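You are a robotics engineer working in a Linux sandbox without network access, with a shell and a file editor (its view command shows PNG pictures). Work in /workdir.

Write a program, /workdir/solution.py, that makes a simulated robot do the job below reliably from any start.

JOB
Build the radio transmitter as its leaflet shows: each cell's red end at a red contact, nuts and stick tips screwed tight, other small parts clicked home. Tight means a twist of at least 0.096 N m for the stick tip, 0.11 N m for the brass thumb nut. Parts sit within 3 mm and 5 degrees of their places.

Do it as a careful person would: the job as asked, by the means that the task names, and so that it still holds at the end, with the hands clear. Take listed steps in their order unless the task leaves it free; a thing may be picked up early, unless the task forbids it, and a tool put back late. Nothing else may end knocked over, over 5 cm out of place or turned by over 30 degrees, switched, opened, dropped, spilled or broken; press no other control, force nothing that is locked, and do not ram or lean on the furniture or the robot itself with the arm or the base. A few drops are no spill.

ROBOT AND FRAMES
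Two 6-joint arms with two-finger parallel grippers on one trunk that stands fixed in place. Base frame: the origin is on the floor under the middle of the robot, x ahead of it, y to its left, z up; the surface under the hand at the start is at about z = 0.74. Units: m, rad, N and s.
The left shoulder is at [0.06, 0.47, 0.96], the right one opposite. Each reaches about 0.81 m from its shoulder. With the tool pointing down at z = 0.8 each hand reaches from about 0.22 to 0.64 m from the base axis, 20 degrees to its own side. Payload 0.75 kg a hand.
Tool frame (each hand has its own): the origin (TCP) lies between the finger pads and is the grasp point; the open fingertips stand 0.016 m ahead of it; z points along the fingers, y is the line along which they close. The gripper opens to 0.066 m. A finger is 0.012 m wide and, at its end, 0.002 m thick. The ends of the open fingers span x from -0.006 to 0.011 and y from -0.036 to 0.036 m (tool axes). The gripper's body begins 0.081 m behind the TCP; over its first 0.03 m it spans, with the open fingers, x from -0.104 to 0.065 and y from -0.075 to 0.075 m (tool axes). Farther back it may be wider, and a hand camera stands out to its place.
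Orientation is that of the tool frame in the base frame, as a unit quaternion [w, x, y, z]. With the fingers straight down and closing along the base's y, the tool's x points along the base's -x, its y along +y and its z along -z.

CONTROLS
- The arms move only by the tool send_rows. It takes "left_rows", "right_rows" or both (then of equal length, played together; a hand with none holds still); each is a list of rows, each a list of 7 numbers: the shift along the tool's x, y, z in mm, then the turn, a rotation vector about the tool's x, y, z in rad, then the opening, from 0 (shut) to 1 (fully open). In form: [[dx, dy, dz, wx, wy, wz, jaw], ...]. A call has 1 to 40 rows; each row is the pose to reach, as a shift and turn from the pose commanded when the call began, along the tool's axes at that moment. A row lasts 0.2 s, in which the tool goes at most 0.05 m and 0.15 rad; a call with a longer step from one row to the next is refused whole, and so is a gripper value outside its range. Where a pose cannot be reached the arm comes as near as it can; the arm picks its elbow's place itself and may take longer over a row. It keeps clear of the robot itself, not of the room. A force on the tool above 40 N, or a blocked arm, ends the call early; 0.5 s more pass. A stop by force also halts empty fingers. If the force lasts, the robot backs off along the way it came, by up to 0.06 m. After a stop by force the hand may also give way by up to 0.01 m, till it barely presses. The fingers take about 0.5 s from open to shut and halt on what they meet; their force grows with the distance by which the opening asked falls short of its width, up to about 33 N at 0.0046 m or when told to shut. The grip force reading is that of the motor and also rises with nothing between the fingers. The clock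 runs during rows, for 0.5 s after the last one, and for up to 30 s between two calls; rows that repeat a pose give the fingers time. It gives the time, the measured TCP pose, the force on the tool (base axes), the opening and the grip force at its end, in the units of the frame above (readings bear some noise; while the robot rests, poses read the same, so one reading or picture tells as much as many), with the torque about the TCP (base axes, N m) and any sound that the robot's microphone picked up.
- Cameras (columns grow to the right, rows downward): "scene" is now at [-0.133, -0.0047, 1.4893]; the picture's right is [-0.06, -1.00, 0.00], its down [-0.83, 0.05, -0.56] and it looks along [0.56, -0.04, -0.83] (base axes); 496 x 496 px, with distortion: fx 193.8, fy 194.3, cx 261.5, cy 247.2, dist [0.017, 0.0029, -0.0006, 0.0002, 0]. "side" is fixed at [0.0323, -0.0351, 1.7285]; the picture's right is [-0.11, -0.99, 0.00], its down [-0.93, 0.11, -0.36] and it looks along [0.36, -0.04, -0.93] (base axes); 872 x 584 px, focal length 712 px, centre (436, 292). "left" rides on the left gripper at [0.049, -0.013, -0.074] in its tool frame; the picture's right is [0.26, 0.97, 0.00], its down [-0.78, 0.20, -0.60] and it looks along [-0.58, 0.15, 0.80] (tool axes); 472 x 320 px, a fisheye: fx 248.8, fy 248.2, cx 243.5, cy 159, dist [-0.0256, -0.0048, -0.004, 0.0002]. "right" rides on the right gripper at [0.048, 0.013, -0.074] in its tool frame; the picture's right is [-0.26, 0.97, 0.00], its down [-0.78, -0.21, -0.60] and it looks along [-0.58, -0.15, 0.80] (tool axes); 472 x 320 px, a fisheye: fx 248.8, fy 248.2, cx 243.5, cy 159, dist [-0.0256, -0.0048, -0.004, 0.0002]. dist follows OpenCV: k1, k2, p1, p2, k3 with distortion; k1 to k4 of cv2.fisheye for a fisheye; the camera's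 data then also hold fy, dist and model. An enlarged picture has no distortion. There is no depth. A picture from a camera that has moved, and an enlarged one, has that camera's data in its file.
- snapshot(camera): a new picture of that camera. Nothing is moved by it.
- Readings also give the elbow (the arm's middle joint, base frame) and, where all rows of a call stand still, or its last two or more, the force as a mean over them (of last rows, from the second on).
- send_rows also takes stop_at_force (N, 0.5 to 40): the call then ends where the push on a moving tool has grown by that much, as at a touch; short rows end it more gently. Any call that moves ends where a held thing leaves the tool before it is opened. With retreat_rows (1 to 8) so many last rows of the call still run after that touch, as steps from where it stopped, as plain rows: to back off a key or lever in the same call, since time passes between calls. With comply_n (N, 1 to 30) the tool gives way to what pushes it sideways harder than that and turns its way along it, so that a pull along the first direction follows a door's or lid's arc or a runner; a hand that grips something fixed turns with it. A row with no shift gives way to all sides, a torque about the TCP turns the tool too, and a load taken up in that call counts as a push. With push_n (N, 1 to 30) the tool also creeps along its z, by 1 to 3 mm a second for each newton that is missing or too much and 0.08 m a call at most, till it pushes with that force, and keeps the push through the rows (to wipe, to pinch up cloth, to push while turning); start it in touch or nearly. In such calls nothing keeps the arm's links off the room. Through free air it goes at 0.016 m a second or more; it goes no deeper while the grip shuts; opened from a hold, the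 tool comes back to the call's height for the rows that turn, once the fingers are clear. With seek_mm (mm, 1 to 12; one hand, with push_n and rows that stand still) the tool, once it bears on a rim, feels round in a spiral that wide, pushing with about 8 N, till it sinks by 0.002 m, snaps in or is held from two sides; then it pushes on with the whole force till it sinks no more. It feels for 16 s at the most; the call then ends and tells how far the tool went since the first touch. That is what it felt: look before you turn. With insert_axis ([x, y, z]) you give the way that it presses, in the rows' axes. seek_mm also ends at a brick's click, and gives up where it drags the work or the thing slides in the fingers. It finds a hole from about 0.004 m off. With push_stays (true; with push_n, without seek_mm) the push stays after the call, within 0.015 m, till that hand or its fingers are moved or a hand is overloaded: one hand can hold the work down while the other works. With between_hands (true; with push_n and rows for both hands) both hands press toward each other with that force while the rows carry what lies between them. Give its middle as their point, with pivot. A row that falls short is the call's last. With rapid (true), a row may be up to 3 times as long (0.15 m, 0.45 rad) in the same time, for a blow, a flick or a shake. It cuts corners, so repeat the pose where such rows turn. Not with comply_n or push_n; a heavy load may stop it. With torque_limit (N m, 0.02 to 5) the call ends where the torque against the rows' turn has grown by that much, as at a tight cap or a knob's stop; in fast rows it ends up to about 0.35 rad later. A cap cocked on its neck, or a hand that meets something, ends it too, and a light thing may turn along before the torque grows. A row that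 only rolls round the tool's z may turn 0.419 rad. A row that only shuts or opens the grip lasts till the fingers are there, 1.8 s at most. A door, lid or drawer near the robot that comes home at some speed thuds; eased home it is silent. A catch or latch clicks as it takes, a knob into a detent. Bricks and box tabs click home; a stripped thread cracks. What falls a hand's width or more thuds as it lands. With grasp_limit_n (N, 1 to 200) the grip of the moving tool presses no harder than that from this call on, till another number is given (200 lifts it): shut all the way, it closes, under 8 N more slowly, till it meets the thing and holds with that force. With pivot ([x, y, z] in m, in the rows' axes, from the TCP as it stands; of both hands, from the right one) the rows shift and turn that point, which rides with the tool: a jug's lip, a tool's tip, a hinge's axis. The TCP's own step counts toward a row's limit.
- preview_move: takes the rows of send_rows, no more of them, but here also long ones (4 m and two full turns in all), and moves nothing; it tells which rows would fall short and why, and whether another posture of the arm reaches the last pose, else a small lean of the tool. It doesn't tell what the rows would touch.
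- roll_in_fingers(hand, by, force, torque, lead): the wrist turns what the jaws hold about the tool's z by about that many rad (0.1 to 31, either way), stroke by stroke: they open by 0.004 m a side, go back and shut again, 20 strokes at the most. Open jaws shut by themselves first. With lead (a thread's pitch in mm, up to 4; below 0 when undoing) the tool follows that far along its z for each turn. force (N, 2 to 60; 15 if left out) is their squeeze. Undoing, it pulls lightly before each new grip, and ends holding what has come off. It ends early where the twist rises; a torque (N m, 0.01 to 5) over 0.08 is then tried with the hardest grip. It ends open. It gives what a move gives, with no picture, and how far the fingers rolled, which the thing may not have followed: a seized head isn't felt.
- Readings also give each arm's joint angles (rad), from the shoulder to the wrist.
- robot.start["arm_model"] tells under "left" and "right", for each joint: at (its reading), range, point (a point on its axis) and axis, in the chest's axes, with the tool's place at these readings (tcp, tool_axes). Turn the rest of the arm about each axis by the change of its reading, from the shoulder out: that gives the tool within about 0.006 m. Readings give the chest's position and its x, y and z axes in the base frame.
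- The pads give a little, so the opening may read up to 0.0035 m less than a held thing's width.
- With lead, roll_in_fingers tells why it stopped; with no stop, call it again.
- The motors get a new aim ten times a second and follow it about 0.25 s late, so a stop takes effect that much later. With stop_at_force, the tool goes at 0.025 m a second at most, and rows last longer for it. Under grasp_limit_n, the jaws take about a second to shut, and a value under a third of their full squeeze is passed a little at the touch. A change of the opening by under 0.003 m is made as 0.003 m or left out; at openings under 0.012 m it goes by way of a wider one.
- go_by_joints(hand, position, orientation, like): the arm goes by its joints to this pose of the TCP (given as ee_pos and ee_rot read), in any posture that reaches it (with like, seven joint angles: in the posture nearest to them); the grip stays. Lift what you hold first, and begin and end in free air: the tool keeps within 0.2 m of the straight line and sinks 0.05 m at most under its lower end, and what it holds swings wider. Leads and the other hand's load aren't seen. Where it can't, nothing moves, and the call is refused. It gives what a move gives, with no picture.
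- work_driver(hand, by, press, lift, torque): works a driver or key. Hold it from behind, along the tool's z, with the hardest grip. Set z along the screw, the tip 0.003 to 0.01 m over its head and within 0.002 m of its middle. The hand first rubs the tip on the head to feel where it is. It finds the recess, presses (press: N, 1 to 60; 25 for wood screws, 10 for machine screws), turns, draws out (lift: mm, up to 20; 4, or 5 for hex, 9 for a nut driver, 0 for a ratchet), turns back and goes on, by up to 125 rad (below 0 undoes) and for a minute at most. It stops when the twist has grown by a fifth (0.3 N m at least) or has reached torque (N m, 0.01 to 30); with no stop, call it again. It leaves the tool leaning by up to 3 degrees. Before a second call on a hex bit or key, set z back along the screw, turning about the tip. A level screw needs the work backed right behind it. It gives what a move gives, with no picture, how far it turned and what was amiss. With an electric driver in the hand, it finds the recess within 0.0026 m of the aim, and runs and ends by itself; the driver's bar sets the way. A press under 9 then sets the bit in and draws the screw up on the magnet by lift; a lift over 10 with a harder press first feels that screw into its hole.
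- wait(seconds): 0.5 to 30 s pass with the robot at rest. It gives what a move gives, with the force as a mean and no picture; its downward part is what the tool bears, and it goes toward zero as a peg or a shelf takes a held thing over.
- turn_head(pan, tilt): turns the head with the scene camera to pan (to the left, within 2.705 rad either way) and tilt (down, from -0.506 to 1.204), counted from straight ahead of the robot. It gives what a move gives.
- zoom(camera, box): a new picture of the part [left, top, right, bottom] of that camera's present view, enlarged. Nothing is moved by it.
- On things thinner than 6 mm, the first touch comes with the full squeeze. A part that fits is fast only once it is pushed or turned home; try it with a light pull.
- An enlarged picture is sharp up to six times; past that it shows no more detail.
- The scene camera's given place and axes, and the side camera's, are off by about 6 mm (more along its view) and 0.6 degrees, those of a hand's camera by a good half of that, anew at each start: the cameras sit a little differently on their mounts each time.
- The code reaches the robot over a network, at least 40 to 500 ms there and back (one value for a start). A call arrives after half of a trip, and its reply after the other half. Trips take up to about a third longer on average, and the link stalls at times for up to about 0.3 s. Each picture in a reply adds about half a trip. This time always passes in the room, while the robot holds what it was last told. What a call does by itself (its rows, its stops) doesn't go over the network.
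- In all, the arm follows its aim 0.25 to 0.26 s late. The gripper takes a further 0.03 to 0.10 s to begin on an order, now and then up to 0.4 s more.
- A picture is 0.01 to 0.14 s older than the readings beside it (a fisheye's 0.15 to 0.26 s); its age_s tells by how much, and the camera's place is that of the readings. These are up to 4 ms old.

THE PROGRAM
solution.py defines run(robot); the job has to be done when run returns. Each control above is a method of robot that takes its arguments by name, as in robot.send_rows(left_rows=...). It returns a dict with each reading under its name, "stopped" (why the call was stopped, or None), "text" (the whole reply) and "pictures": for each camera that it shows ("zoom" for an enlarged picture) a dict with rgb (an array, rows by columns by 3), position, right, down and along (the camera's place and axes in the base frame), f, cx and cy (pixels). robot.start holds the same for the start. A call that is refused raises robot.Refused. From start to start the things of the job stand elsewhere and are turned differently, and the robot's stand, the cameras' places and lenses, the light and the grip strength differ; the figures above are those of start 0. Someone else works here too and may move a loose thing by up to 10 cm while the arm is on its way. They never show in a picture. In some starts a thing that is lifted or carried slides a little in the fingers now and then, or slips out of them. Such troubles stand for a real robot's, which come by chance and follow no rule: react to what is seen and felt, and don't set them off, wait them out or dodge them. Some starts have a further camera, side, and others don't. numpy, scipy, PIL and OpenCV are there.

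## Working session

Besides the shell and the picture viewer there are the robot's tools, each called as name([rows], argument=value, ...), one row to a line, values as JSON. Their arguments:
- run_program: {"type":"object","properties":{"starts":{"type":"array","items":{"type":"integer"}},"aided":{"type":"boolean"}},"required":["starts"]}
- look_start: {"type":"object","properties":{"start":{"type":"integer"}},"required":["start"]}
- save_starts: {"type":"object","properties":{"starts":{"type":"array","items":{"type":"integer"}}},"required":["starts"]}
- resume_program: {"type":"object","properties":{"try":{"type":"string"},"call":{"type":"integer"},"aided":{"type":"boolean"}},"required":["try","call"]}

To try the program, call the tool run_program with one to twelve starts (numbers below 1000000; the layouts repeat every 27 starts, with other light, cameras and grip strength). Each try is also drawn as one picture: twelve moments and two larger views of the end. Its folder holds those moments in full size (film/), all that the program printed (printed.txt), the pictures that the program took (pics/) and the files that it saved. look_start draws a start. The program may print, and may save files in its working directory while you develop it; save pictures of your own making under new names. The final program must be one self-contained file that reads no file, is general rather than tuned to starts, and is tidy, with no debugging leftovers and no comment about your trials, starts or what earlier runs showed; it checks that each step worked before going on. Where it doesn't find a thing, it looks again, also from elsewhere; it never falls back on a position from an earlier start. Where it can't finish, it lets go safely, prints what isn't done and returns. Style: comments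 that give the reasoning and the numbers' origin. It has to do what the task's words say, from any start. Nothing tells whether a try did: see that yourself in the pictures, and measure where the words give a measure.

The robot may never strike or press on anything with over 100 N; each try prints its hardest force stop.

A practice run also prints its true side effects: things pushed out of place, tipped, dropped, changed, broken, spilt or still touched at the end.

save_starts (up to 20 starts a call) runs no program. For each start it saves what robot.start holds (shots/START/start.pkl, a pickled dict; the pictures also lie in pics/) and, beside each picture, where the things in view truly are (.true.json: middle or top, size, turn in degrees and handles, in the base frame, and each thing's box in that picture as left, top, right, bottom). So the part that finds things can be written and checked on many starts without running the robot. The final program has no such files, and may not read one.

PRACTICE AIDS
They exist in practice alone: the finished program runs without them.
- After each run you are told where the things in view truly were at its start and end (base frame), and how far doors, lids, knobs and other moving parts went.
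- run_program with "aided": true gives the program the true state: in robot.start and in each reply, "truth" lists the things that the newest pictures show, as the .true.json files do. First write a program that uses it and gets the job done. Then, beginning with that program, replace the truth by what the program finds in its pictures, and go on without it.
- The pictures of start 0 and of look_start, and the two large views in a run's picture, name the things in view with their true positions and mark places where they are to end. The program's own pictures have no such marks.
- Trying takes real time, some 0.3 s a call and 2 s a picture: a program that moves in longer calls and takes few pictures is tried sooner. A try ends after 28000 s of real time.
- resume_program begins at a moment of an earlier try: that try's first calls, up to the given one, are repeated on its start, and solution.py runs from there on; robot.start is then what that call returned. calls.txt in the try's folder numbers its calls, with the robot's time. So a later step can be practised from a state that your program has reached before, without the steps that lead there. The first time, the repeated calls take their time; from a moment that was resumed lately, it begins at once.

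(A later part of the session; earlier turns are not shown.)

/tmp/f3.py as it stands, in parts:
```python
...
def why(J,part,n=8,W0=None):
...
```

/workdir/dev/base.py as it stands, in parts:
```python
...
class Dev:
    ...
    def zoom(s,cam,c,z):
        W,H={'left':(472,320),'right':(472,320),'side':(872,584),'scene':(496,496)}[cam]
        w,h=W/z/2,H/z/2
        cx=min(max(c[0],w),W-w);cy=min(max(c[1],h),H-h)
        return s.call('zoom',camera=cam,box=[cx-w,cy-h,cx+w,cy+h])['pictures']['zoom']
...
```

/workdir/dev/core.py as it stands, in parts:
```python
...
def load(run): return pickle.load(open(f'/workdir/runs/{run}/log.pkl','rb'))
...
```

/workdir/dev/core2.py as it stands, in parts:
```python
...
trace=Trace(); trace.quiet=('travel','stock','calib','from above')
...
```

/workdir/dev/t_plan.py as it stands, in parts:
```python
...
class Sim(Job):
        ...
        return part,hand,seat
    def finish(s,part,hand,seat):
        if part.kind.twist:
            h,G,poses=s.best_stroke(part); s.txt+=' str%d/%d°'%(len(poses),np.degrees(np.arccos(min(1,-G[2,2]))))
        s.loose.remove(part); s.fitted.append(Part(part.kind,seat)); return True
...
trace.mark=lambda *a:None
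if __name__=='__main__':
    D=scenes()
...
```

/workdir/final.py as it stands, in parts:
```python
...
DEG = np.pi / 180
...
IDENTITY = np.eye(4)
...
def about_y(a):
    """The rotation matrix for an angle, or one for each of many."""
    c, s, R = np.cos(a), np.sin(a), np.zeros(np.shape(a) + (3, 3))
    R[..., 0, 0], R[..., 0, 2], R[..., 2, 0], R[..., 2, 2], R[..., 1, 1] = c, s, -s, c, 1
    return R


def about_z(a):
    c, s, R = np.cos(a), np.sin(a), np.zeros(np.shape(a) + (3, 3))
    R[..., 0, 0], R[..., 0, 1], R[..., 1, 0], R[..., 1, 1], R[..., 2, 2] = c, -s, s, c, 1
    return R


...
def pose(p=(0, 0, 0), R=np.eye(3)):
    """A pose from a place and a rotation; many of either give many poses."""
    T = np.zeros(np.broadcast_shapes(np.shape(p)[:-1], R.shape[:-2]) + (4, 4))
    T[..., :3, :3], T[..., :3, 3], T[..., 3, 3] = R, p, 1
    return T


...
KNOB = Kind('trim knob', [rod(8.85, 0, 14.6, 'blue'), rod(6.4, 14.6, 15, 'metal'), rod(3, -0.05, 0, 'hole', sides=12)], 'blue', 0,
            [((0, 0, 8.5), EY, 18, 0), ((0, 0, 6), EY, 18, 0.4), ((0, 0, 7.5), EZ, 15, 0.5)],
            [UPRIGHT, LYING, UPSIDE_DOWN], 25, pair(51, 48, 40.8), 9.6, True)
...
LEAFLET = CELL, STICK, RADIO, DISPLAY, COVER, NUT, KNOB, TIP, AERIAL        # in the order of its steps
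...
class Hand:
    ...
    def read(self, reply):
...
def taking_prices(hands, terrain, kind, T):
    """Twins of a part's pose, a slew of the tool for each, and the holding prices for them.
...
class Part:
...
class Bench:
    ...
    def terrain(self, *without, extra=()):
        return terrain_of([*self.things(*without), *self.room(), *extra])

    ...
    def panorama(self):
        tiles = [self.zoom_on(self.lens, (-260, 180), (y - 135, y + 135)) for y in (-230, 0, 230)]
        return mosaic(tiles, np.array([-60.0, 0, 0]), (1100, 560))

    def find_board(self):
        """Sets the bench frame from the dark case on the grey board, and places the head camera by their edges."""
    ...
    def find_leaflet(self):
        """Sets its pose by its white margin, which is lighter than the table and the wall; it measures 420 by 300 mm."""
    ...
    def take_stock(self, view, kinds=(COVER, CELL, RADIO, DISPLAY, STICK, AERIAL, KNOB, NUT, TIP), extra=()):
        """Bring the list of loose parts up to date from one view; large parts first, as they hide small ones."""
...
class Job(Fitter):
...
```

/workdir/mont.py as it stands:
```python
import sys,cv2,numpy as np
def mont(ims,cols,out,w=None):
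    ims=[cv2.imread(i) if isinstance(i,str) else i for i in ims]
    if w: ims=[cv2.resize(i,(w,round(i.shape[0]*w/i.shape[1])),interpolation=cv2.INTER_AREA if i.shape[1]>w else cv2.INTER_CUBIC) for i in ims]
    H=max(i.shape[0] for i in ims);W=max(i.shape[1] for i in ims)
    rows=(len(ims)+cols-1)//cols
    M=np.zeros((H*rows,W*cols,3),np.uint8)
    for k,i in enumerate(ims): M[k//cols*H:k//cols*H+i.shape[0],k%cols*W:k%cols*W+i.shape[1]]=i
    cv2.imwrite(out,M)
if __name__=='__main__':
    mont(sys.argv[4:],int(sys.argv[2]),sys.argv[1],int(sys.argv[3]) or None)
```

run_program(starts=[226,207,209,211,221,228])

```text
start 226: the program ran to its end; ended at 3542 s after 2336 calls; force stops 0; side effects: none; picture: runs/049_start226/film.png
truly, at the start (base frame, m): stick unit middle [0.589, -0.277, 0.776], turned 54.0 degrees; stick unit middle [0.48, -0.18, 0.776], turned 82.0 degrees; transmitter cover middle [0.51, 0.185, 0.773], turned 0.0 degrees; lithium cell middle [0.319, 0.061, 0.757], turned -102.0 degrees; stick tip middle [0.34, -0.181, 0.755], turned 52.0 degrees; trim knob middle [0.291, -0.035, 0.756], turned 4.0 degrees; brass thumb nut middle [0.334, -0.306, 0.754], turned 54.0 degrees; lithium cell middle [0.374, 0.125, 0.757], turned 107.0 degrees; stick tip middle [0.32, -0.215, 0.758], turned -90.0 degrees; trim knob middle [0.514, -0.304, 0.756], turned 157.0 degrees; brass thumb nut middle [0.37, -0.265, 0.754], turned -90.0 degrees; display module middle [0.403, -0.183, 0.757], turned -137.0 degrees; radio module middle [0.28, -0.089, 0.76], turned -108.0 degrees; transmitter aerial middle [0.435, -0.275, 0.794], turned -90.0 degrees; grey project board middle [0.455, -0.02, 0.75], turned -90.0 degrees; transmitter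 case middle [0.485, -0.02, 0.773], turned -90.0 degrees
truly, at the end (base frame, m): stick unit middle [0.465, 0.011, 0.782], turned -2.0 degrees; stick unit middle [0.463, -0.093, 0.782], turned 179.0 degrees; transmitter cover middle [0.457, -0.042, 0.779], turned -91.0 degrees; lithium cell middle [0.413, -0.081, 0.766], turned -91.0 degrees; stick tip middle [0.465, 0.011, 0.814], turned -130.0 degrees; trim knob middle [0.508, -0.09, 0.797], turned 179.0 degrees; brass thumb nut middle [0.465, 0.043, 0.794], turned -150.0 degrees; lithium cell middle [0.414, 0.001, 0.766], turned -92.0 degrees; stick tip middle [0.463, -0.093, 0.814], turned -64.0 degrees; trim knob middle [0.51, 0.006, 0.797], turned -61.0 degrees; brass thumb nut middle [0.462, -0.125, 0.794], turned -27.0 degrees; display module middle [0.446, -0.041, 0.774], turned 88.0 degrees; radio module middle [0.5, -0.042, 0.776], turned -92.0 degrees; transmitter aerial middle [0.5, -0.042, 0.835], turned 13.0 degrees; dusting brush middle [0.34, 0.465, 0.783], turned -90.0 degrees; alcohol bottle middle [0.445, 0.47, 0.788], turned -90.0 degrees
The transmitter is built.

start 207: the program ran to its end; ended at 4340 s after 2594 calls; force stops 0; side effects: none; picture: runs/049_start207/film.png
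truly, at the start (base frame, m): stick unit middle [0.397, -0.173, 0.776], turned -88.0 degrees; stick unit middle [0.508, -0.277, 0.776], turned 66.0 degrees; transmitter cover middle [0.51, 0.185, 0.773], turned 0.0 degrees; lithium cell middle [0.293, 0.242, 0.757], turned -21.0 degrees; stick tip middle [0.32, -0.17, 0.758], turned -90.0 degrees; trim knob middle [0.587, -0.045, 0.756], turned 81.0 degrees; brass thumb nut middle [0.291, -0.316, 0.754], turned 92.0 degrees; lithium cell middle [0.345, 0.124, 0.757], turned 154.0 degrees; stick tip middle [0.296, -0.208, 0.755], turned -57.0 degrees; trim knob middle [0.303, -0.02, 0.756], turned -77.0 degrees; brass thumb nut middle [0.402, -0.251, 0.754], turned 81.0 degrees; display module middle [0.489, -0.142, 0.757], turned 173.0 degrees; radio module middle [0.328, -0.133, 0.76], turned -51.0 degrees; transmitter aerial middle [0.435, -0.275, 0.794], turned -90.0 degrees; grey project board middle [0.455, -0.02, 0.75], turned -90.0 degrees; transmitter case middle [0.485, -0.02, 0.773], turned -90.0 degrees
truly, at the end (base frame, m): stick unit middle [0.49, -0.088, 0.782], turned 92.0 degrees; stick unit middle [0.484, 0.016, 0.782], turned 2.0 degrees; transmitter cover middle [0.481, -0.036, 0.779], turned -87.0 degrees; lithium cell middle [0.439, -0.079, 0.766], turned -87.0 degrees; stick tip middle [0.49, -0.088, 0.814], turned -3.0 degrees; trim knob middle [0.53, 0.014, 0.797], turned -24.0 degrees; brass thumb nut middle [0.483, 0.048, 0.794], turned -126.0 degrees; lithium cell middle [0.435, 0.003, 0.766], turned -87.0 degrees; stick tip middle [0.484, 0.016, 0.814], turned 172.0 degrees; trim knob middle [0.534, -0.081, 0.797], turned -106.0 degrees; brass thumb nut middle [0.491, -0.12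, 0.794], turned 143.0 degrees; display module middle [0.469, -0.037, 0.773], turned 93.0 degrees; radio module middle [0.523, -0.034, 0.776], turned 93.0 degrees; transmitter aerial middle [0.523, -0.034, 0.835], turned -106.0 degrees; dusting brush middle [0.34, 0.465, 0.783], turned -90.0 degrees; flux jar middle [0.345, 0.365, 0.765], turned -90.0 degrees
The transmitter is built.

start 209: the program ran to its end; ended at 3906 s after 2134 calls; force stops 0; side effects: none; picture: runs/049_start209/film.png
truly, at the start (base frame, m): stick unit middle [0.457, -0.177, 0.776], turned -160.0 degrees; stick unit middle [0.641, -0.274, 0.773], turned 91.0 degrees; transmitter cover middle [0.51, 0.185, 0.773], turned 0.0 degrees; lithium cell middle [0.315, 0.195, 0.757], turned -90.0 degrees; stick tip middle [0.335, -0.189, 0.755], turned 81.0 degrees; trim knob middle [0.316, -0.255, 0.756], turned -9.0 degrees; brass thumb nut middle [0.365, -0.282, 0.754], turned 115.0 degrees; lithium cell middle [0.341, 0.107, 0.757], turned 93.0 degrees; stick tip middle [0.264, -0.26, 0.746], turned 40.0 degrees; trim knob middle [0.275, -0.015, 0.751], turned -137.0 degrees; brass thumb nut middle [0.47, -0.258, 0.754], turned -108.0 degrees; display module middle [0.286, -0.106, 0.757], turned -120.0 degrees; radio module middle [0.527, -0.166, 0.76], turned 129.0 degrees; transmitter aerial middle [0.435, -0.275, 0.794], turned -90.0 degrees; grey project board middle [0.455, -0.02, 0.75], turned -90.0 degrees; transmitter case middle [0.485, -0.02, 0.773], turned -90.0 degrees
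truly, at the end (base frame, m): stick unit middle [0.478, -0.082, 0.782], turned -6.0 degrees; stick unit middle [0.489, 0.021, 0.782], turned 174.0 degrees; transmitter cover middle [0.477, -0.03, 0.779], turned -96.0 degrees; lithium cell middle [0.438, 0.016, 0.766], turned -96.0 degrees; stick tip middle [0.336, -0.189, 0.754], turned 84.0 degrees; trim knob middle [0.523, -0.083, 0.797], turned -126.0 degrees; brass thumb nut middle [0.474, -0.114, 0.794], turned -177.0 degrees; lithium cell middle [0.429, -0.066, 0.766], turned -96.0 degrees; stick tip middle [0.264, -0.26, 0.746], turned 40.0 degrees; trim knob middle [0.274, -0.014, 0.748], turned -139.0 degrees; brass thumb nut middle [0.492, 0.053, 0.794], turned 79.0 degrees; display module middle [0.465, -0.029, 0.774], turned 84.0 degrees; radio module middle [0.519, -0.034, 0.776], turned 84.0 degrees; transmitter aerial middle [0.436, -0.275, 0.794], turned -90.0 degrees; dusting brush middle [0.34, 0.465, 0.783], turned -90.0 degrees; alcohol bottle middle [0.445, 0.47, 0.788], turned -90.0 degrees
Not done: 1 x trim knob, 2 x stick tip, 1 x aerial. The last trouble: there is no way to take the trim knob.

start 211: the program ran to its end; ended at 4130 s after 2347 calls; force stops 0; side effects: none; picture: runs/049_start211/film.png
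truly, at the start (base frame, m): stick unit middle [0.58, -0.185, 0.776], turned -85.0 degrees; stick unit middle [0.574, -0.286, 0.776], turned 134.0 degrees; transmitter cover middle [0.51, 0.185, 0.773], turned 0.0 degrees; lithium cell middle [0.319, 0.262, 0.757], turned 49.0 degrees; stick tip middle [0.313, -0.133, 0.755], turned -51.0 degrees; trim knob middle [0.382, -0.222, 0.756], turned -30.0 degrees; brass thumb nut middle [0.299, -0.307, 0.754], turned -34.0 degrees; lithium cell middle [0.356, 0.131, 0.757], turned 8.0 degrees; stick tip middle [0.32, -0.215, 0.758], turned -90.0 degrees; trim knob middle [0.472, -0.282, 0.756], turned -87.0 degrees; brass thumb nut middle [0.348, -0.297, 0.754], turned -114.0 degrees; display module middle [0.334, 0.03, 0.757], turned -149.0 degrees; radio module middle [0.507, -0.21, 0.76], turned 97.0 degrees; transmitter aerial middle [0.435, -0.275, 0.794], turned -90.0 degrees; grey project board middle [0.455, -0.02, 0.75], turned -90.0 degrees; transmitter case middle [0.485, -0.02, 0.773], turned -90.0 degrees
truly, at the end (base frame, m): stick unit middle [0.467, -0.083, 0.782], turned -90.0 degrees; stick unit middle [0.465, 0.021, 0.782], turned 90.0 degrees; transmitter cover middle [0.461, -0.032, 0.779], turned -89.0 degrees; lithium cell middle [0.417, -0.074, 0.766], turned -89.0 degrees; stick tip middle [0.465, 0.021, 0.814], turned 176.0 degrees; trim knob middle [0.512, -0.079, 0.797], turned 8.0 degrees; brass thumb nut middle [0.465, 0.052, 0.794], turned 19.0 degrees; lithium cell middle [0.416, 0.008, 0.766], turned -89.0 degrees; stick tip middle [0.467, -0.083, 0.814], turned -42.0 degrees; trim knob middle [0.51, 0.017, 0.797], turned 171.0 degrees; brass thumb nut middle [0.468, -0.115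, 0.794], turned -37.0 degrees; display module middle [0.448, -0.032, 0.773], turned -89.0 degrees; radio module middle [0.502, -0.031, 0.776], turned -89.0 degrees; transmitter aerial middle [0.502, -0.031, 0.835], turned -12.0 degrees; dusting brush middle [0.34, 0.465, 0.783], turned -90.0 degrees; alcohol bottle middle [0.445, 0.47, 0.788], turned -90.0 degrees
The transmitter is built.

start 221: the program ran to its end; ended at 3673 s after 2277 calls; force stops 0; side effects: none; picture: runs/049_start221/film.png
truly, at the start (base frame, m): stick unit middle [0.367, -0.138, 0.776], turned -87.0 degrees; stick unit middle [0.593, -0.294, 0.776], turned 115.0 degrees; transmitter cover middle [0.51, 0.185, 0.773], turned 0.0 degrees; lithium cell middle [0.322, 0.115, 0.757], turned -3.0 degrees; stick tip middle [0.421, -0.141, 0.755], turned 28.0 degrees; trim knob middle [0.31, 0.069, 0.756], turned 84.0 degrees; brass thumb nut middle [0.308, -0.27, 0.754], turned 20.0 degrees; lithium cell middle [0.36, 0.195, 0.757], turned 90.0 degrees; stick tip middle [0.288, -0.205, 0.755], turned -176.0 degrees; trim knob middle [0.31, -0.141, 0.756], turned 174.0 degrees; brass thumb nut middle [0.473, -0.247, 0.754], turned 21.0 degrees; display module middle [0.293, -0.039, 0.757], turned 89.0 degrees; radio module middle [0.534, -0.201, 0.76], turned -3.0 degrees; transmitter aerial middle [0.435, -0.275, 0.794], turned -90.0 degrees; grey project board middle [0.455, -0.02, 0.75], turned -90.0 degrees; folded club t-shirt middle [0.43, -0.468, 0.771], turned -89.0 degrees
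truly, at the end (base frame, m): stick unit middle [0.479, 0.035, 0.782], turned -95.0 degrees; stick unit middle [0.47, -0.069, 0.782], turned -96.0 degrees; transmitter cover middle [0.468, -0.017, 0.779], turned -95.0 degrees; lithium cell middle [0.428, 0.028, 0.766], turned -95.0 degrees; stick tip middle [0.479, 0.035, 0.814], turned 60.0 degrees; trim knob middle [0.523, 0.027, 0.797], turned 34.0 degrees; brass thumb nut middle [0.468, -0.101, 0.794], turned 140.0 degrees; lithium cell middle [0.421, -0.054, 0.766], turned -94.0 degrees; stick tip middle [0.47, -0.069, 0.814], turned 118.0 degrees; trim knob middle [0.516, -0.068, 0.797], turned 99.0 degrees; brass thumb nut middle [0.481, 0.067, 0.794], turned -150.0 degrees; display module middle [0.457, -0.016, 0.774], turned -95.0 degrees; radio module middle [0.51, -0.02, 0.776], turned 85.0 degrees; transmitter aerial middle [0.51, -0.02, 0.835], turned -7.0 degrees; dusting brush middle [0.34, 0.465, 0.783], turned -90.0 degrees; alcohol bottle middle [0.445, 0.47, 0.788], turned -90.0 degrees
The transmitter is built.

start 228: the program ran to its end; ended at 3780 s after 2404 calls; force stops 0; side effects: none; picture: runs/049_start228/film.png
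truly, at the start (base frame, m): stick unit middle [0.409, -0.164, 0.776], turned -80.0 degrees; stick unit middle [0.515, -0.278, 0.776], turned -81.0 degrees; transmitter cover middle [0.51, 0.185, 0.773], turned 0.0 degrees; lithium cell middle [0.287, 0.139, 0.757], turned 126.0 degrees; stick tip middle [0.275, -0.086, 0.75], turned 157.0 degrees; trim knob middle [0.302, 0.08, 0.756], turned -10.0 degrees; brass thumb nut middle [0.288, -0.252, 0.754], turned 56.0 degrees; lithium cell middle [0.36, 0.195, 0.757], turned 90.0 degrees; stick tip middle [0.32, -0.215, 0.758], turned -90.0 degrees; trim knob middle [0.521, -0.22, 0.756], turned 94.0 degrees; brass thumb nut middle [0.351, -0.302, 0.754], turned -145.0 degrees; display module middle [0.6, 0.075, 0.757], turned 25.0 degrees; radio module middle [0.318, -0.009, 0.76], turned -1.0 degrees; transmitter aerial middle [0.435, -0.275, 0.794], turned -90.0 degrees; grey project board middle [0.455, -0.02, 0.75], turned -90.0 degrees; transmitter case middle [0.485, -0.02, 0.773], turned -90.0 degrees
truly, at the end (base frame, m): stick unit middle [0.476, 0.026, 0.782], turned 179.0 degrees; stick unit middle [0.475, -0.078, 0.782], turned -91.0 degrees; transmitter cover middle [0.47, -0.025, 0.779], turned -90.0 degrees; lithium cell middle [0.425, -0.066, 0.766], turned -90.0 degrees; stick tip middle [0.476, 0.026, 0.814], turned -54.0 degrees; trim knob middle [0.52, -0.074, 0.797], turned -15.0 degrees; brass thumb nut middle [0.475, -0.11, 0.794], turned -101.0 degrees; lithium cell middle [0.426, 0.016, 0.766], turned -91.0 degrees; stick tip middle [0.475, -0.078, 0.814], turned -6.0 degrees; trim knob middle [0.521, 0.022, 0.797], turned 13.0 degrees; brass thumb nut middle [0.476, 0.058, 0.794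], turned 11.0 degrees; display module middle [0.458, -0.026, 0.774], turned -90.0 degrees; radio module middle [0.512, -0.026, 0.776], turned -90.0 degrees; transmitter aerial middle [0.512, -0.026, 0.835], turned -8.0 degrees; dusting brush middle [0.34, 0.465, 0.783], turned -90.0 degrees; alcohol bottle middle [0.445, 0.47, 0.788], turned -90.0 degrees
The transmitter is built.
```

```bash
cd /workdir && cat /tmp/f3.py && sed -n 1,34p src/50_planning.py && sed -n 97,256p src/50_planning.py
```

```text
exec(open('/workdir/dev/core2.py').read())
def why(J,part,n=8,W0=None):
    kind=part.kind; T=part.T; terrain=J.terrain(part); g=grips_of(kind)
    if not kind.symmetry: T=nearest_twin(T, pose(R=swing(EZ, T[:3, 2]) @ about_z(np.arctan2(T[1, 2], T[0, 2]))), 0)
    poses=T@twins(kind,36); out=[]
    for P in poses:
      for sl in (0,15,-15,30,-30,45,-45):
        for G,w in zip(g.G,g.width):
            t=slewed(P@G,sl*DEG)
            if W0 and w!=W0: continue
            if abs(sl)>20 and w>0.95*kind.radius: continue
            if t[2,2]>-0.35 or abs(t[2,1])>0.8: continue
            clear=[]
            for pts,m in hand_shape(round(slewed_width(w,sl*DEG)+5)):
                W=apply(t,pts); clear.append((W[:,2]-terrain.under(W,m[0][0])).min()-m[0][1])
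            for h in J.hands:
                own=inv(h.model.base)@t; q=inverse(own); r=np.linalg.norm(wrist_of(own))
                out.append((max(r-590,-min(clear))+50*(abs(q[5])>2.85),h.side,w,'slew',sl,round(r),round(np.degrees(np.arccos(-t[2,2]))),round(t[2,1],2),np.round(clear),q[3:].round(1)))
    for o in sorted(out,key=lambda o:o[0])[:n]: print('  %.1f'%o[0],*o[1:])
# ----------------------------------------------------------------------------------------------
# Planning: every way to hold a part has a price at every place, infinite where the hand can't be.
# A price of 1 is about the risk of setting a part down and taking it up once more.
# ----------------------------------------------------------------------------------------------

MAX_REACH = 598.0       # of the wrist from the shoulder; the arm is straight, and wild, at 606
NOTCH = 7.5 * DEG       # a stroke of screwing is planned and sent in steps of this size


def skin(pieces, spacing, low=-np.inf, high=np.inf):
    """Points about spacing apart on the sides of some pieces, between two heights."""
    points = []
    for piece in pieces:
        for share in np.linspace(0, 1, int(np.ptp([piece.low[0, 2], piece.high[0, 2]]) / spacing) + 2):
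            section = piece.low + share * (piece.high - piece.low)
            for a, b in zip(section, np.roll(section, -1, 0)):
                points.append(np.linspace(a, b, int(np.linalg.norm(b - a) / spacing) + 1, endpoint=False))
    points = np.vstack(points)
    return points[(points[:, 2] >= low) & (points[:, 2] <= high)]


# The gripper's rail, motor housing, camera and wrist in the tool frame, as seen and as described.
BODY = skin([block(0, 0, 50, 150, -111, -81, 'black'), block(-64, 0, 80, 70, -140, -81, 'black'),
             block(45, 0, 40, 56, -111, -62, 'black'), block(0, 0, 90, 90, -245, -140, 'black')], 17)


@functools.cache
def hand_shape(opening):
    """Points on the hand in three groups, each with its margins: (sideways, above, price if it is less)."""
    fingers = finger_pieces(opening)
    return ((BODY, ((8, 4, np.inf), (16, 9, 0.3))),
            (skin(fingers, 8, high=-8), ((2, 2, np.inf), (4, 3, 0.4), (8, 5, 0.2))),
            (skin(fingers, 3, low=-8), ((1, 0.4, np.inf), (2, 1.5, 0.4), (4, 2.5, 0.25), (8, 0.4, 0.1))))

@dataclass
class Grips:
    """Poses G of the tool in a part's frame, each with the width between the pads and a price."""
    G: np.ndarray
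    width: np.ndarray
    price: np.ndarray


@functools.cache
def grips_of(kind):
    """Each pinch from every side, both ways round, deep or with the very tips, if the hand clears the part itself."""
    found = []
    for point, axis, width, price in kind.pinches:
        first, slants = -EZ, np.arange(-60, 61, 5) if kind is COVER else np.arange(0, 181, 5 if kind.symmetry else 7.5)
        if axis is EZ:      # end to end, which serves only to get a lying part out of a tight place
            first, slants = (-EY, np.arange(-90, 91, 7.5)) if kind.symmetry else (-EX, np.zeros(1))
        for slant, way, (depth, shallow) in itertools.product(slants * DEG, (1, -1), ((11, 0), (13.3, 0.25))):
            along = rot(slant * axis) @ first
            R = np.c_[np.cross(way * axis, along), way * axis, along]
            G = pose(point - R @ (PAD[0], 0, depth), R)
            if not kind.mesh.contains(apply(G, np.vstack([points for points, _ in hand_shape(width + 3)]))).any():
                # A part that reaches up to the lens shows only against the dark fingers.
                to_lens = np.linalg.norm(kind.corners - apply(G, MOUNTS['left'][:3, 3] * (1, 0, 1)), axis=1).min()
                found.append((G, width, price + shallow + 0.5 * ramp(to_lens, 42, 30)))
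    return Grips(*map(np.array, zip(*found)))


def slewed(tools, slew):
    """Tool poses turned about the upright through the pads."""
    R = about_z(slew) @ tools[..., :3, :3]
    return pose(tools[..., :3, 3] + (tools[..., :3, :3] - R) @ PAD, R)


def slewed_width(width, slew):
    """The room that a part needs between slewed fingers, which pass along about 24 mm of it."""
    return width / np.cos(slew) + 24 * abs(np.tan(slew))


def holding_prices(hands, terrain, poses, grips, slew=0.0):
    """The price for each hand of each grip on the part at each of the poses: an array hands x poses x grips.

    The hand comes from above with the jaws 2.5 mm wider on each side, best with the pads upright.
    """
    upright = -poses[:, 2, :3] @ grips.G[:, :3, 2].T
    askew = np.abs(poses[:, 2, :3] @ grips.G[:, :3, 1].T)
    rows, columns = np.nonzero((upright > np.cos(56 * DEG)) & (askew < np.sin(50 * DEG)))
    tools = slewed(poses[rows] @ grips.G[columns], slew)
    arm = np.array([awkwardness(hand, tools) for hand in hands])
    slant = np.arccos(upright[rows, columns].clip(0, 1))
    price = grips.price[columns] + 4 * askew[rows, columns] ** 2 + (slant / (55 * DEG)) ** 3
    for width in np.unique(grips.width):
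        some = np.flatnonzero(np.isfinite(arm).any(0) & (grips.width[columns] == width))
        price[some] += terrain.crowding(tools[some], hand_shape(round(slewed_width(width, slew) + 5)))
    prices = np.full((len(hands), *upright.shape), np.inf, np.float32)
    prices[:, rows, columns] = arm + price
    return prices


def taking_prices(hands, terrain, kind, T):
    """Twins of a part's pose, a slew of the tool for each, and the holding prices for them.

    If no grip is easy, the jaws may come slewed and turn the part square as they shut. The pads'
    friction of 0.3 lets them do so from 15 degrees, and from 30 across a part's narrow side.
    """
    if not kind.symmetry:
        T = nearest_twin(T, pose(R=swing(EZ, T[:3, 2]) @ about_z(np.arctan2(T[1, 2], T[0, 2]))), 0)
    poses, grips = T @ twins(kind, 36), grips_of(kind)
    prices = {0: holding_prices(hands, terrain, poses, grips)}
    if prices[0].min() > 1.2 and kind is not COVER and (kind.symmetry or abs(T[2, 2]) < 0.9):
        for slew, fine in ((15 * DEG, 0.6), (30 * DEG, np.where(grips.width < 0.95 * kind.radius, 1.2, np.inf))):
            prices |= {s: holding_prices(hands, terrain, poses, grips, s) + fine for s in (slew, -slew)}
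    return np.tile(poses, (len(prices), 1, 1)), np.repeat(list(prices), len(poses)), np.concatenate(list(prices.values()), 1)


def free_spots(terrain, kind):
    """Places spread over the bare board that have room for the part, and a price for the lack of more."""
    spots = np.array([(x, y, 0.0) for x in range(-180, 80, 5) for y in range(-270, 280, 5)])
    room = cv2.distanceTransform((terrain.widened[0] < 0.5).astype(np.uint8), cv2.DIST_L2, 5)[terrain.cells(spots)]
    inset = np.minimum(spots[:, 0] - BOARD_X[0], BOARD_Y[1] - np.abs(spots[:, 1]))
    inset = 2 * (inset - min(0.6 * kind.radius + 10, 60))
    # Near the front and the middle both hands reach, from all sides.
    price = 0.6 * ramp(np.minimum(room - 0.9 * kind.radius, inset), 40, 0) + 0.001 * np.hypot(spots[:, 0] + 150, spots[:, 1] - 20)
    fits, chosen = (room > min(0.9 * kind.radius, 85)) & (inset > 0), []
    for k in np.argsort(price):
        if fits[k] and len(chosen) < 12 and all(np.hypot(*(spots[k] - spots[j])[:2]) > 55 for j in chosen):
            chosen.append(k)
    return spots[chosen], price[chosen]


class Plan:
    """The cheapest way for a part to a seat, from any grip: at once, or by way of rests on the board."""

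    def __init__(self, hands, terrain, kind, seat):
        self.hands, self.terrain, self.kind, self.grips = hands, terrain, kind, grips_of(kind)
        self.poses = seat @ twins(kind, 36)
        self.seats, self.rested = len(self.poses), False
        # Seating is the delicate step, so what is awkward there counts double.
        self.weight, self.remaining = np.full(self.seats, 2.0), np.zeros(self.seats)
        self.onward = 2 * holding_prices(hands, terrain, self.poses, self.grips).min(1)
        self.least = self.onward.min()

    def add_rests(self, aside=False):
        """Take in the ways to set the part down on the board, and find what remains to be paid from each."""
        kind, self.rested = self.kind, True
        spots, tightness = free_spots(self.terrain, kind)
        # A part that is let go a little aslant falls upright, which saves the wrist that much of a turn.
        aslant = [(0, kind.rights), (0, -kind.rights)] if kind.rights else []
        if kind.symmetry == 2:
            aslant += [(b, a) for a, b in aslant]
        turns = Rotation.from_euler('xy', kind.rests + aslant, degrees=True).as_matrix()
        rests = pose([-turn @ kind.middle * (1, 1, 0) - EZ * (kind.corners @ turn[2]).min() for turn in turns], turns)
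        yaws = pose(R=about_z(np.arange(0, 360, 30) * DEG))
        poses = pose(spots)[:, None, None, None] @ yaws[:, None] @ rests[:, None, None] @ twins(kind, 2)
        shape, poses = poses.shape[:4], poses.reshape(-1, 4, 4)
        prices = holding_prices(self.hands, self.terrain, poses, self.grips)
        blocked = self.terrain.crowding(poses, [(skin(kind.pieces, 8), [(4, -1.5, np.inf)])])
        for _ in range(3):
            onward = (prices + self.onward[:, None]).min((0, 2)).reshape(shape).min(3)
            # A part turns a little as it is let go, so a rest is the better for good neighbours.
            onward = np.mean([np.clip(np.roll(onward, k, 2), onward, onward + 2) for k in (-1, 0, 0, 1)], axis=0)
            if not kind.symmetry:
                standing = np.abs(turns[:, 2, 2]) > 0.999
                onward[:, standing] = onward[:, standing].min(2, keepdims=True)
            onward[:, len(kind.rests):] = onward[:, :1] + 0.15
            remaining = np.repeat(1 + onward + tightness[:, None, None], shape[3]) + blocked
            by_rest = (prices + remaining[:, None]).min(1, initial=np.inf)
            self.onward = np.minimum(self.onward, by_rest)
        if aside:
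            self.onward = by_rest
        self.poses, self.remaining = np.vstack([self.poses, poses]), np.r_[self.remaining, remaining]
        self.weight = np.r_[self.weight, np.ones(len(poses))]

    def bar_seat(self):
        """Leave only the ways that end in a rest: the part is to be moved aside, not fitted."""
        self.add_rests(aside=True)
        self.remaining[:self.seats], self.least = np.inf, np.inf

    def best_grip(self, T, terrain, rng):
        """For the part at T: the price of the whole way, the hand, the twin of T that is meant, the grip and its width."""
        poses, slews, taking = taking_prices(self.hands, terrain, self.kind, T)
        # A little chance among grips that are about as good keeps a failure from repeating itself.
        taking += 0.25 * rng.random((len(self.hands), 1, len(self.grips.G)))
        if not self.rested and (taking + self.onward[:, None]).min() > taking.min() + self.least + 1.2:
            self.add_rests()
        total = taking + self.onward[:, None]
        side, twin, grip = np.unravel_index(total.argmin(), total.shape)
        G = inv(poses[twin]) @ slewed(poses[twin] @ self.grips.G[grip], slews[twin])
        return total.min(), self.hands[side], poses[twin], G, self.grips.width[grip]

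    def best_release(self, hold, meant):
        """For the part as it is held: the price of the rest of the way, its next pose, and whether that is the seat."""
        # The margins are there to take up a grip that is a little off the one that was meant.
        off = np.linalg.norm(apply(inv(hold.G), self.kind.corners) - apply(inv(meant), self.kind.corners), axis=1).max()
        held = Grips(np.array([hold.G, meant]), np.full(2, hold.width),
                     np.array([0, 0.1 * off ** 2 / (1 + self.kind.radius / 30)]))
        total = self.weight * holding_prices([hold.hand], self.terrain, self.poses, held)[0].min(1) + self.remaining
        if not self.rested and total.min() > self.least + 3:
            self.add_rests()
            return self.best_release(hold, meant)
        return total.min(), self.poses[total.argmin()], total.argmin() < self.seats
```

View /workdir/runs/049_start209/film.png

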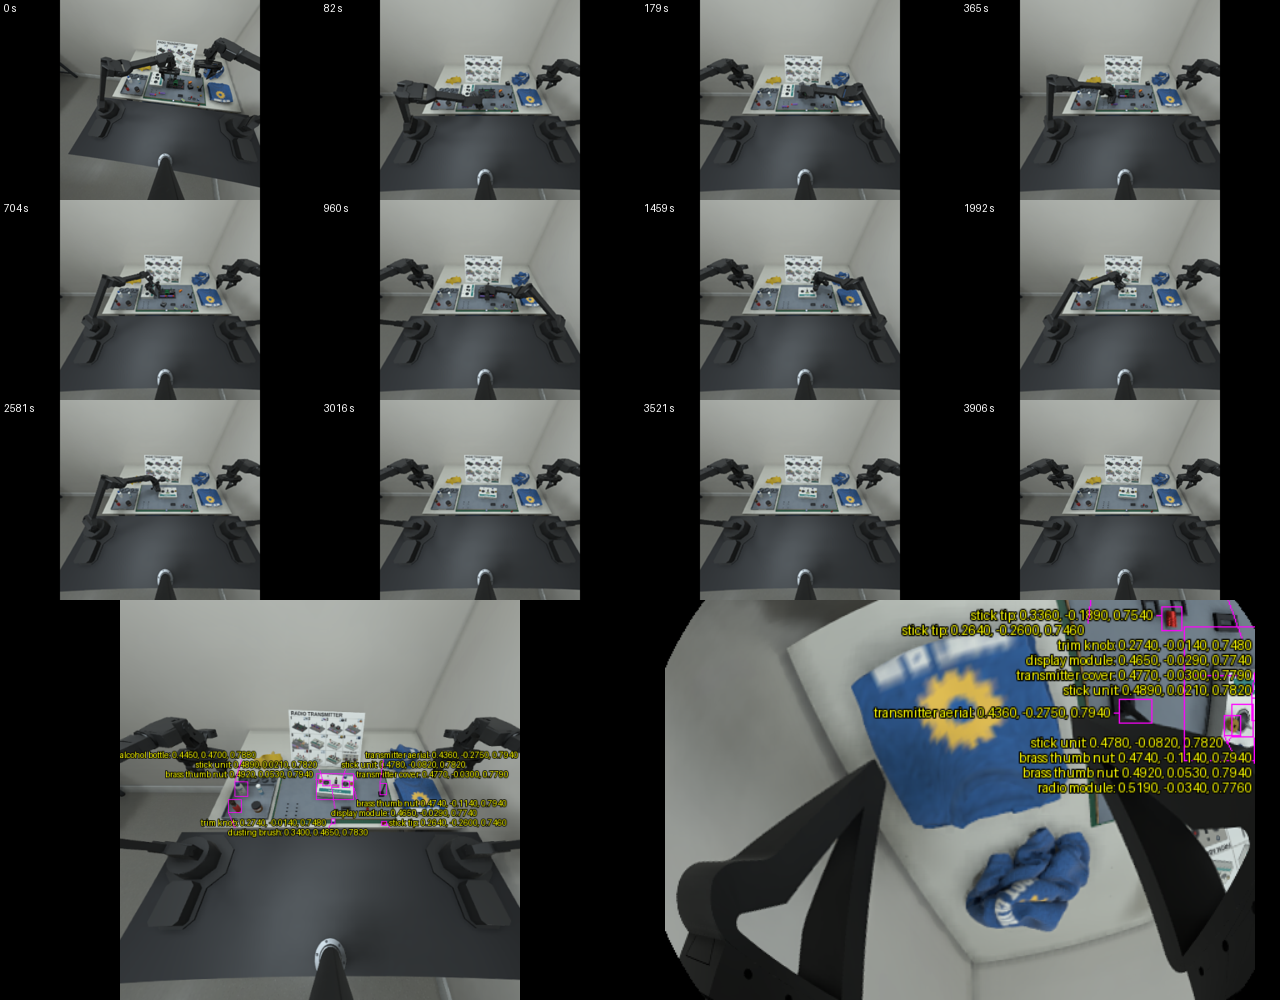

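```bash
cd /workdir && tail -42 runs/049_start209/calls.txt | cut -c1-90 | awk 'NR%1==0' | head -0; ls runs/049_start209/pics/*.png | tail -12 | tr '\n' ' '; python3 - <<'E'
import glob,cv2,numpy as np,json
fs=sorted(glob.glob('/workdir/runs/049_start209/pics/*zoom.png'),key=lambda f:int(f.split('/')[-1].split('_')[0]))[-40:]
ims=[cv2.resize(cv2.imread(f),(300,204)) for f in fs if cv2.imread(f).shape[0]!=cv2.imread(f).shape[1]][-4:]
cv2.imwrite('/tmp/m.png',np.hstack(ims))
E
sed -n 1,15p dev/t_plan.py; cat src/30_kinematics.py | sed -n 1,68p | grep -n "def clear_of_trunk" -B3 -A12
```

```text
runs/049_start209/pics/816_zoom.png runs/049_start209/pics/817_zoom.png runs/049_start209/pics/835_zoom.png runs/049_start209/pics/836_zoom.png runs/049_start209/pics/842_zoom.png runs/049_start209/pics/843_zoom.png runs/049_start209/pics/849_zoom.png runs/049_start209/pics/872_zoom.png runs/049_start209/pics/901_zoom.png runs/049_start209/pics/931_zoom.png runs/049_start209/pics/959_zoom.png runs/049_start209/pics/989_zoom.png # offline planner walk-through on stored panoramas
exec(open('/workdir/dev/core2.py').read())
trace.quiet=('stock','sharpened','options','stroke','case prices')
def scenes():
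    f='/workdir/dev/scenes.pkl'; D=pickle.load(open(f,'rb')) if os.path.exists(f) else {}
    for d in sorted(glob.glob('/workdir/runs/0*_start*/log.pkl')):
        r=d.split('/')[-2]; s=int(r.split('start')[1])%27
        if s in D or int(r[:3])<26: continue
        o=kept(r,'overview')
        if not o: continue
        B=Bench.__new__(Bench); B.case=IDENTITY; B.fitted=[]; B.loose=[]; B.refuted=[]; B.take_stock(o[0]['view'])
        D[s]=[(p.kind.name,p.T) for p in B.loose]; pickle.dump(D,open(f,'wb'))
    return D
class H:
    def __init__(s,side,o): s.side=side; s.model=Calibration(side,pose(SHOULDERS[side]-o))
32-    return pose(about_z(turret) @ about_y(shoulder) @ UPPER_ARM + FOREARM * fore[..., 2] + HAND * tool[..., 2], tool)
33-
34-
35:def clear_of_trunk(q):
36-    """Whether the robot lets its hand be there: balls on the hand against the trunk's edge.
37-
38-    The edge and the balls' sizes are fitted to what preview_move refuses, and hold 8 mm to spare.
39-    """
40-    balls = np.array([[0, 36, 0, 16], [0, -36, 0, 16], [0, 55, -50, 16], [0, -55, -50, 16], [0, 60, -96, 25], [0, -60, -96, 25],
41-                      [49, 0, -74, 11], [49, 0, -110, 13], [-80, 0, -100, 9], [-50, 0, -140, 53], [0, 0, -200, 45]])
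42-    T = forward(q)
43-    beyond = (T[..., [0, 2], :3] @ balls[:, :3].T + T[..., [0, 2], 3:] - TRUNK_EDGE[:, None]).clip(0)
44-    return (np.linalg.norm(beyond, axis=-2) > balls[:, 3]).all(-1)
45-
46-
47-def jacobian(q):Traceback (most recent call last):
  File "<stdin>", line 4, in <module>
    return _nx.concatenate(arrs, 1, dtype=dtype, casting=casting)
           ~~~~~~~~~~~~~~~^^^^^^^^^^^^^^^^^^^^^^^^^^^^^^^^^^^^^^^
ValueError: need at least one array to concatenate
```

View /tmp/m.png

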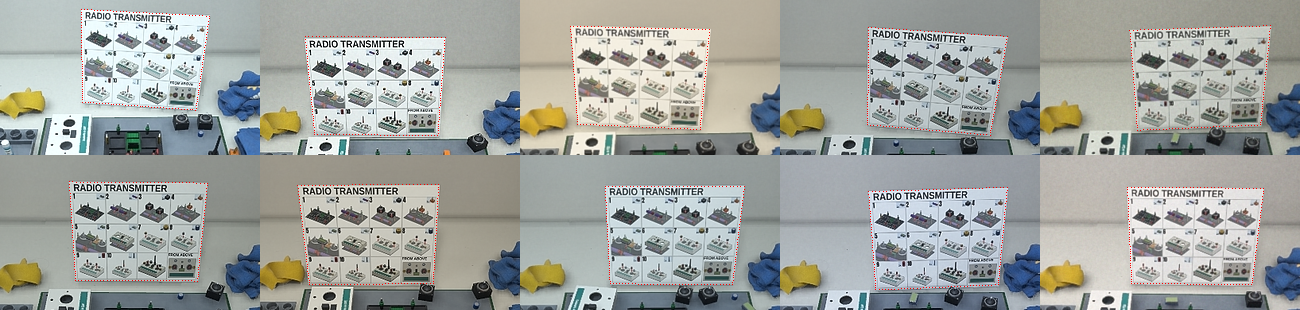

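```bash
cd /workdir && python3 - <<'E'
import glob,cv2,numpy as np,json
fs=sorted(glob.glob('/workdir/runs/049_start209/pics/*zoom.png'),key=lambda f:int(f.split('/')[-1].split('_')[0]))
print(len(fs),[f.split('/')[-1] for f in fs[-6:]], cv2.imread(fs[-1]).shape)
ims=[cv2.resize(cv2.imread(f),(250,250)) for f in fs[-5:]]
cv2.imwrite('/tmp/m.png',np.hstack(ims))
E
tail -32 runs/049_start209/calls.txt | cut -c1-60 | tr '\n' ';' | cut -c1-1200
cat > /tmp/i1.py <<'E'
exec(open('/workdir/dev/t_plan.py').read().split("if __name__")[0].split('\nfor ')[0]) if 0 else None
src=open('/workdir/dev/t_plan.py').read(); exec(src[:src.index('    def finish')] if '    def finish' in src else src)
exec(open('/tmp/f3.py').read().split('\n',1)[1])
def built(lay,upto,case=IDENTITY):
    J=Sim(lay,[],case)
    for k in LEAFLET[:upto]:
        for s in k.seats: J.fitted.append(Part(k,s))
    return J
if __name__=='__main__':
    J=built(20,6,pose((-2,-10,0),about_z(-6*DEG)))
    for name,R,z in (('up',np.eye(3),-7),('down',about_y(np.pi),8)):
      for x in (-209,-211,-213):
        p=Part(KNOB,pose((x,6,z),R)); J.loose=[p]
        print(name,x,[round(float(v),2) for v in taking_prices(J.hands,J.terrain(p),KNOB,p.T)[2].min((1,2))])
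      why(J,p,4)
E
python3 /tmp/i1.py
```

```text
368 ['2188_zoom.png', '2189_zoom.png', '2192_zoom.png', '2199_zoom.png', '2205_zoom.png', '2208_zoom.png'] (472, 472, 3)
2103 3845.1 s wait;2104 3849.1 s send_rows;2105 3851.1 s send_rows;2106 3852.1 s go_by_joints;2107 3853.4 s send_rows;2108 3853.8 s zoom;2109 3854.2 s zoom;2110 3854.7 s zoom;2111 3860.1 s send_rows;2112 3861.3 s send_rows;2113 3861.6 s zoom;2114 3863.4 s send_rows;2115 3867.2 s send_rows;2116 3871.0 s send_rows;2117 3873.6 s send_rows;2118 3875.0 s send_rows;2119 3876.2 s send_rows;2120 3876.5 s zoom;2121 3879.5 s send_rows;2122 3883.6 s send_rows;2123 3885.0 s send_rows;2124 3886.4 s send_rows;2125 3887.6 s send_rows;2126 3887.9 s zoom;2127 3891.1 s send_rows;2128 3892.3 s send_rows;2129 3892.6 s zoom;2130 3899.2 s wait;2131 3900.4 s wait;2132 3903.3 s send_rows;2133 3904.3 s go_by_joints;2134 3905.4 s send_rows;
up -209 [0.35, 0.35]
up -211 [0.1, 0.1]
up -213 [0.1, 0.1]
  -5.4 left 18 slew 0 530 0 0.0 [81. 27.  5.] [ 0.   1.1 -1.2]
  -5.4 right 18 slew 0 504 0 0.0 [81. 27.  5.] [0.  1.  1.1]
  -5.4 left 18 slew 0 527 0 0.0 [73. 27.  5.] [0.  1.1 2. ]
  -5.4 right 18 slew 0 501 0 0.0 [73. 27.  5.] [ 0.  1. -2.]
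down -209 [0.6, 0.6]
down -211 [0.35, 0.35]
down -213 [0.35, 0.35]
  -5.9 left 18 slew 0 527 0 0.0 [73. 27.  6.] [0.  1.1 2. ]
  -5.9 right 18 slew 0 501 0 0.0 [73. 27.  6.] [-0.  1. -2.]
  -5.9 left 18 slew 15 528 0 0.0 [73. 27.  6.] [0.  1.1 1.7]
  -5.9 right 18 slew 15 501 0 0.0 [73. 27.  6.] [-0.   1.  -2.3]
```

View /tmp/m.png

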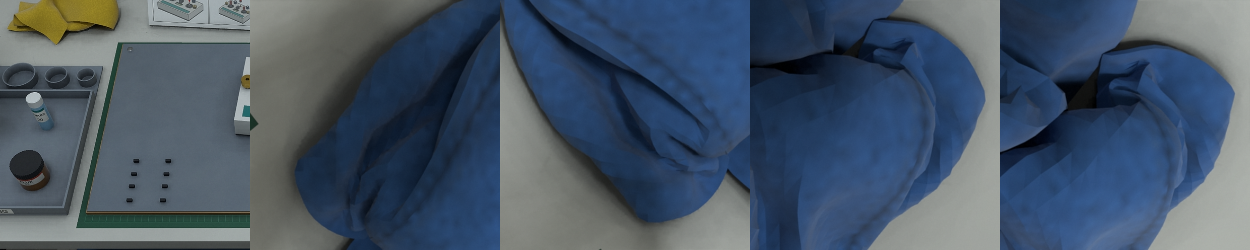

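```bash
cd /workdir && cat > /tmp/i2.py <<'E'
exec(open('/workdir/dev/core2.py').read())
import json
def pics(run):
    out=[]
    for f in sorted(glob.glob(f'/workdir/runs/{run}*/pics/*.png'),key=lambda f:int(f.split('/')[-1].split('_')[0])):
        c=json.load(open(f[:-3]+'json')); c['file']=f; out.append(c)
    return out
def rd(c): return {**c,'rgb':cv2.imread(c['file'])[...,::-1].copy()}
class Fake:
    def __init__(s,P): s.P=P; s.k=0
    def turn_head(s,**k): pass
    def nxt(s,tag):
        while tag not in s.P[s.k]['file'].split('/')[-1] or s.P[s.k]['file'].split('/')[-1].startswith('000'): s.k+=1
        s.k+=1; return rd(s.P[s.k-1])
    def snapshot(s,camera): return dict(pictures=dict(scene=s.nxt('scene')))
    def zoom(s,camera,box): return dict(pictures=dict(zoom=s.nxt('zoom')))
def bench(run):
    P=pics(run); B=Job.__new__(Job); B.robot=Fake(P); B.hands=[]; B.fitted=[]; B.refuted=[]; B.loose=[]; B.case=IDENTITY
    B.find_board(); B.find_leaflet()
    eye=np.array(B.lens['position'])
    heads=[k for k,c in enumerate(P) if 'zoom' in c['file'] and np.linalg.norm(np.array(c['position'])-eye)<0.01]
    return B,P,heads
if __name__=='__main__':
    trace.quiet=()
    B,P,heads=bench('049_start209'); print(len(heads))
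    B.robot.k=heads[5]; v=B.panorama(); B.take_stock(v,[KNOB])
    B.robot.k=heads[-3]; v=B.panorama()
    B.case=pose((-2,-10,0),about_z(-6*DEG)); B.loose=[]
    for k in LEAFLET[:6]:
        for s in k.seats: B.fitted.append(Part(k,s))
    B.fitted.append(Part(KNOB,KNOB.seats[1]))
    B.take_stock(v,[KNOB])
    cv2.imwrite('/tmp/m.png',v.rgb[...,::-1])
E
python3 /tmp/i2.py
```

```text
   0 from above 0.74
   0 board 0.83 700
   0 leaflet [182.  50.] -4.00 1.00
101
   0 stock trim knob [(1.72, [-169.0, -235.0, 7.0]), (1.42, [204.0, -335.0, -1.0]), (1.07, [-211.0, 6.0, 3.0])]
   0 stock trim knob [(1.49, [-211.0, 6.0, 0.0]), (1.37, [209.0, -333.0, -0.0])]
```

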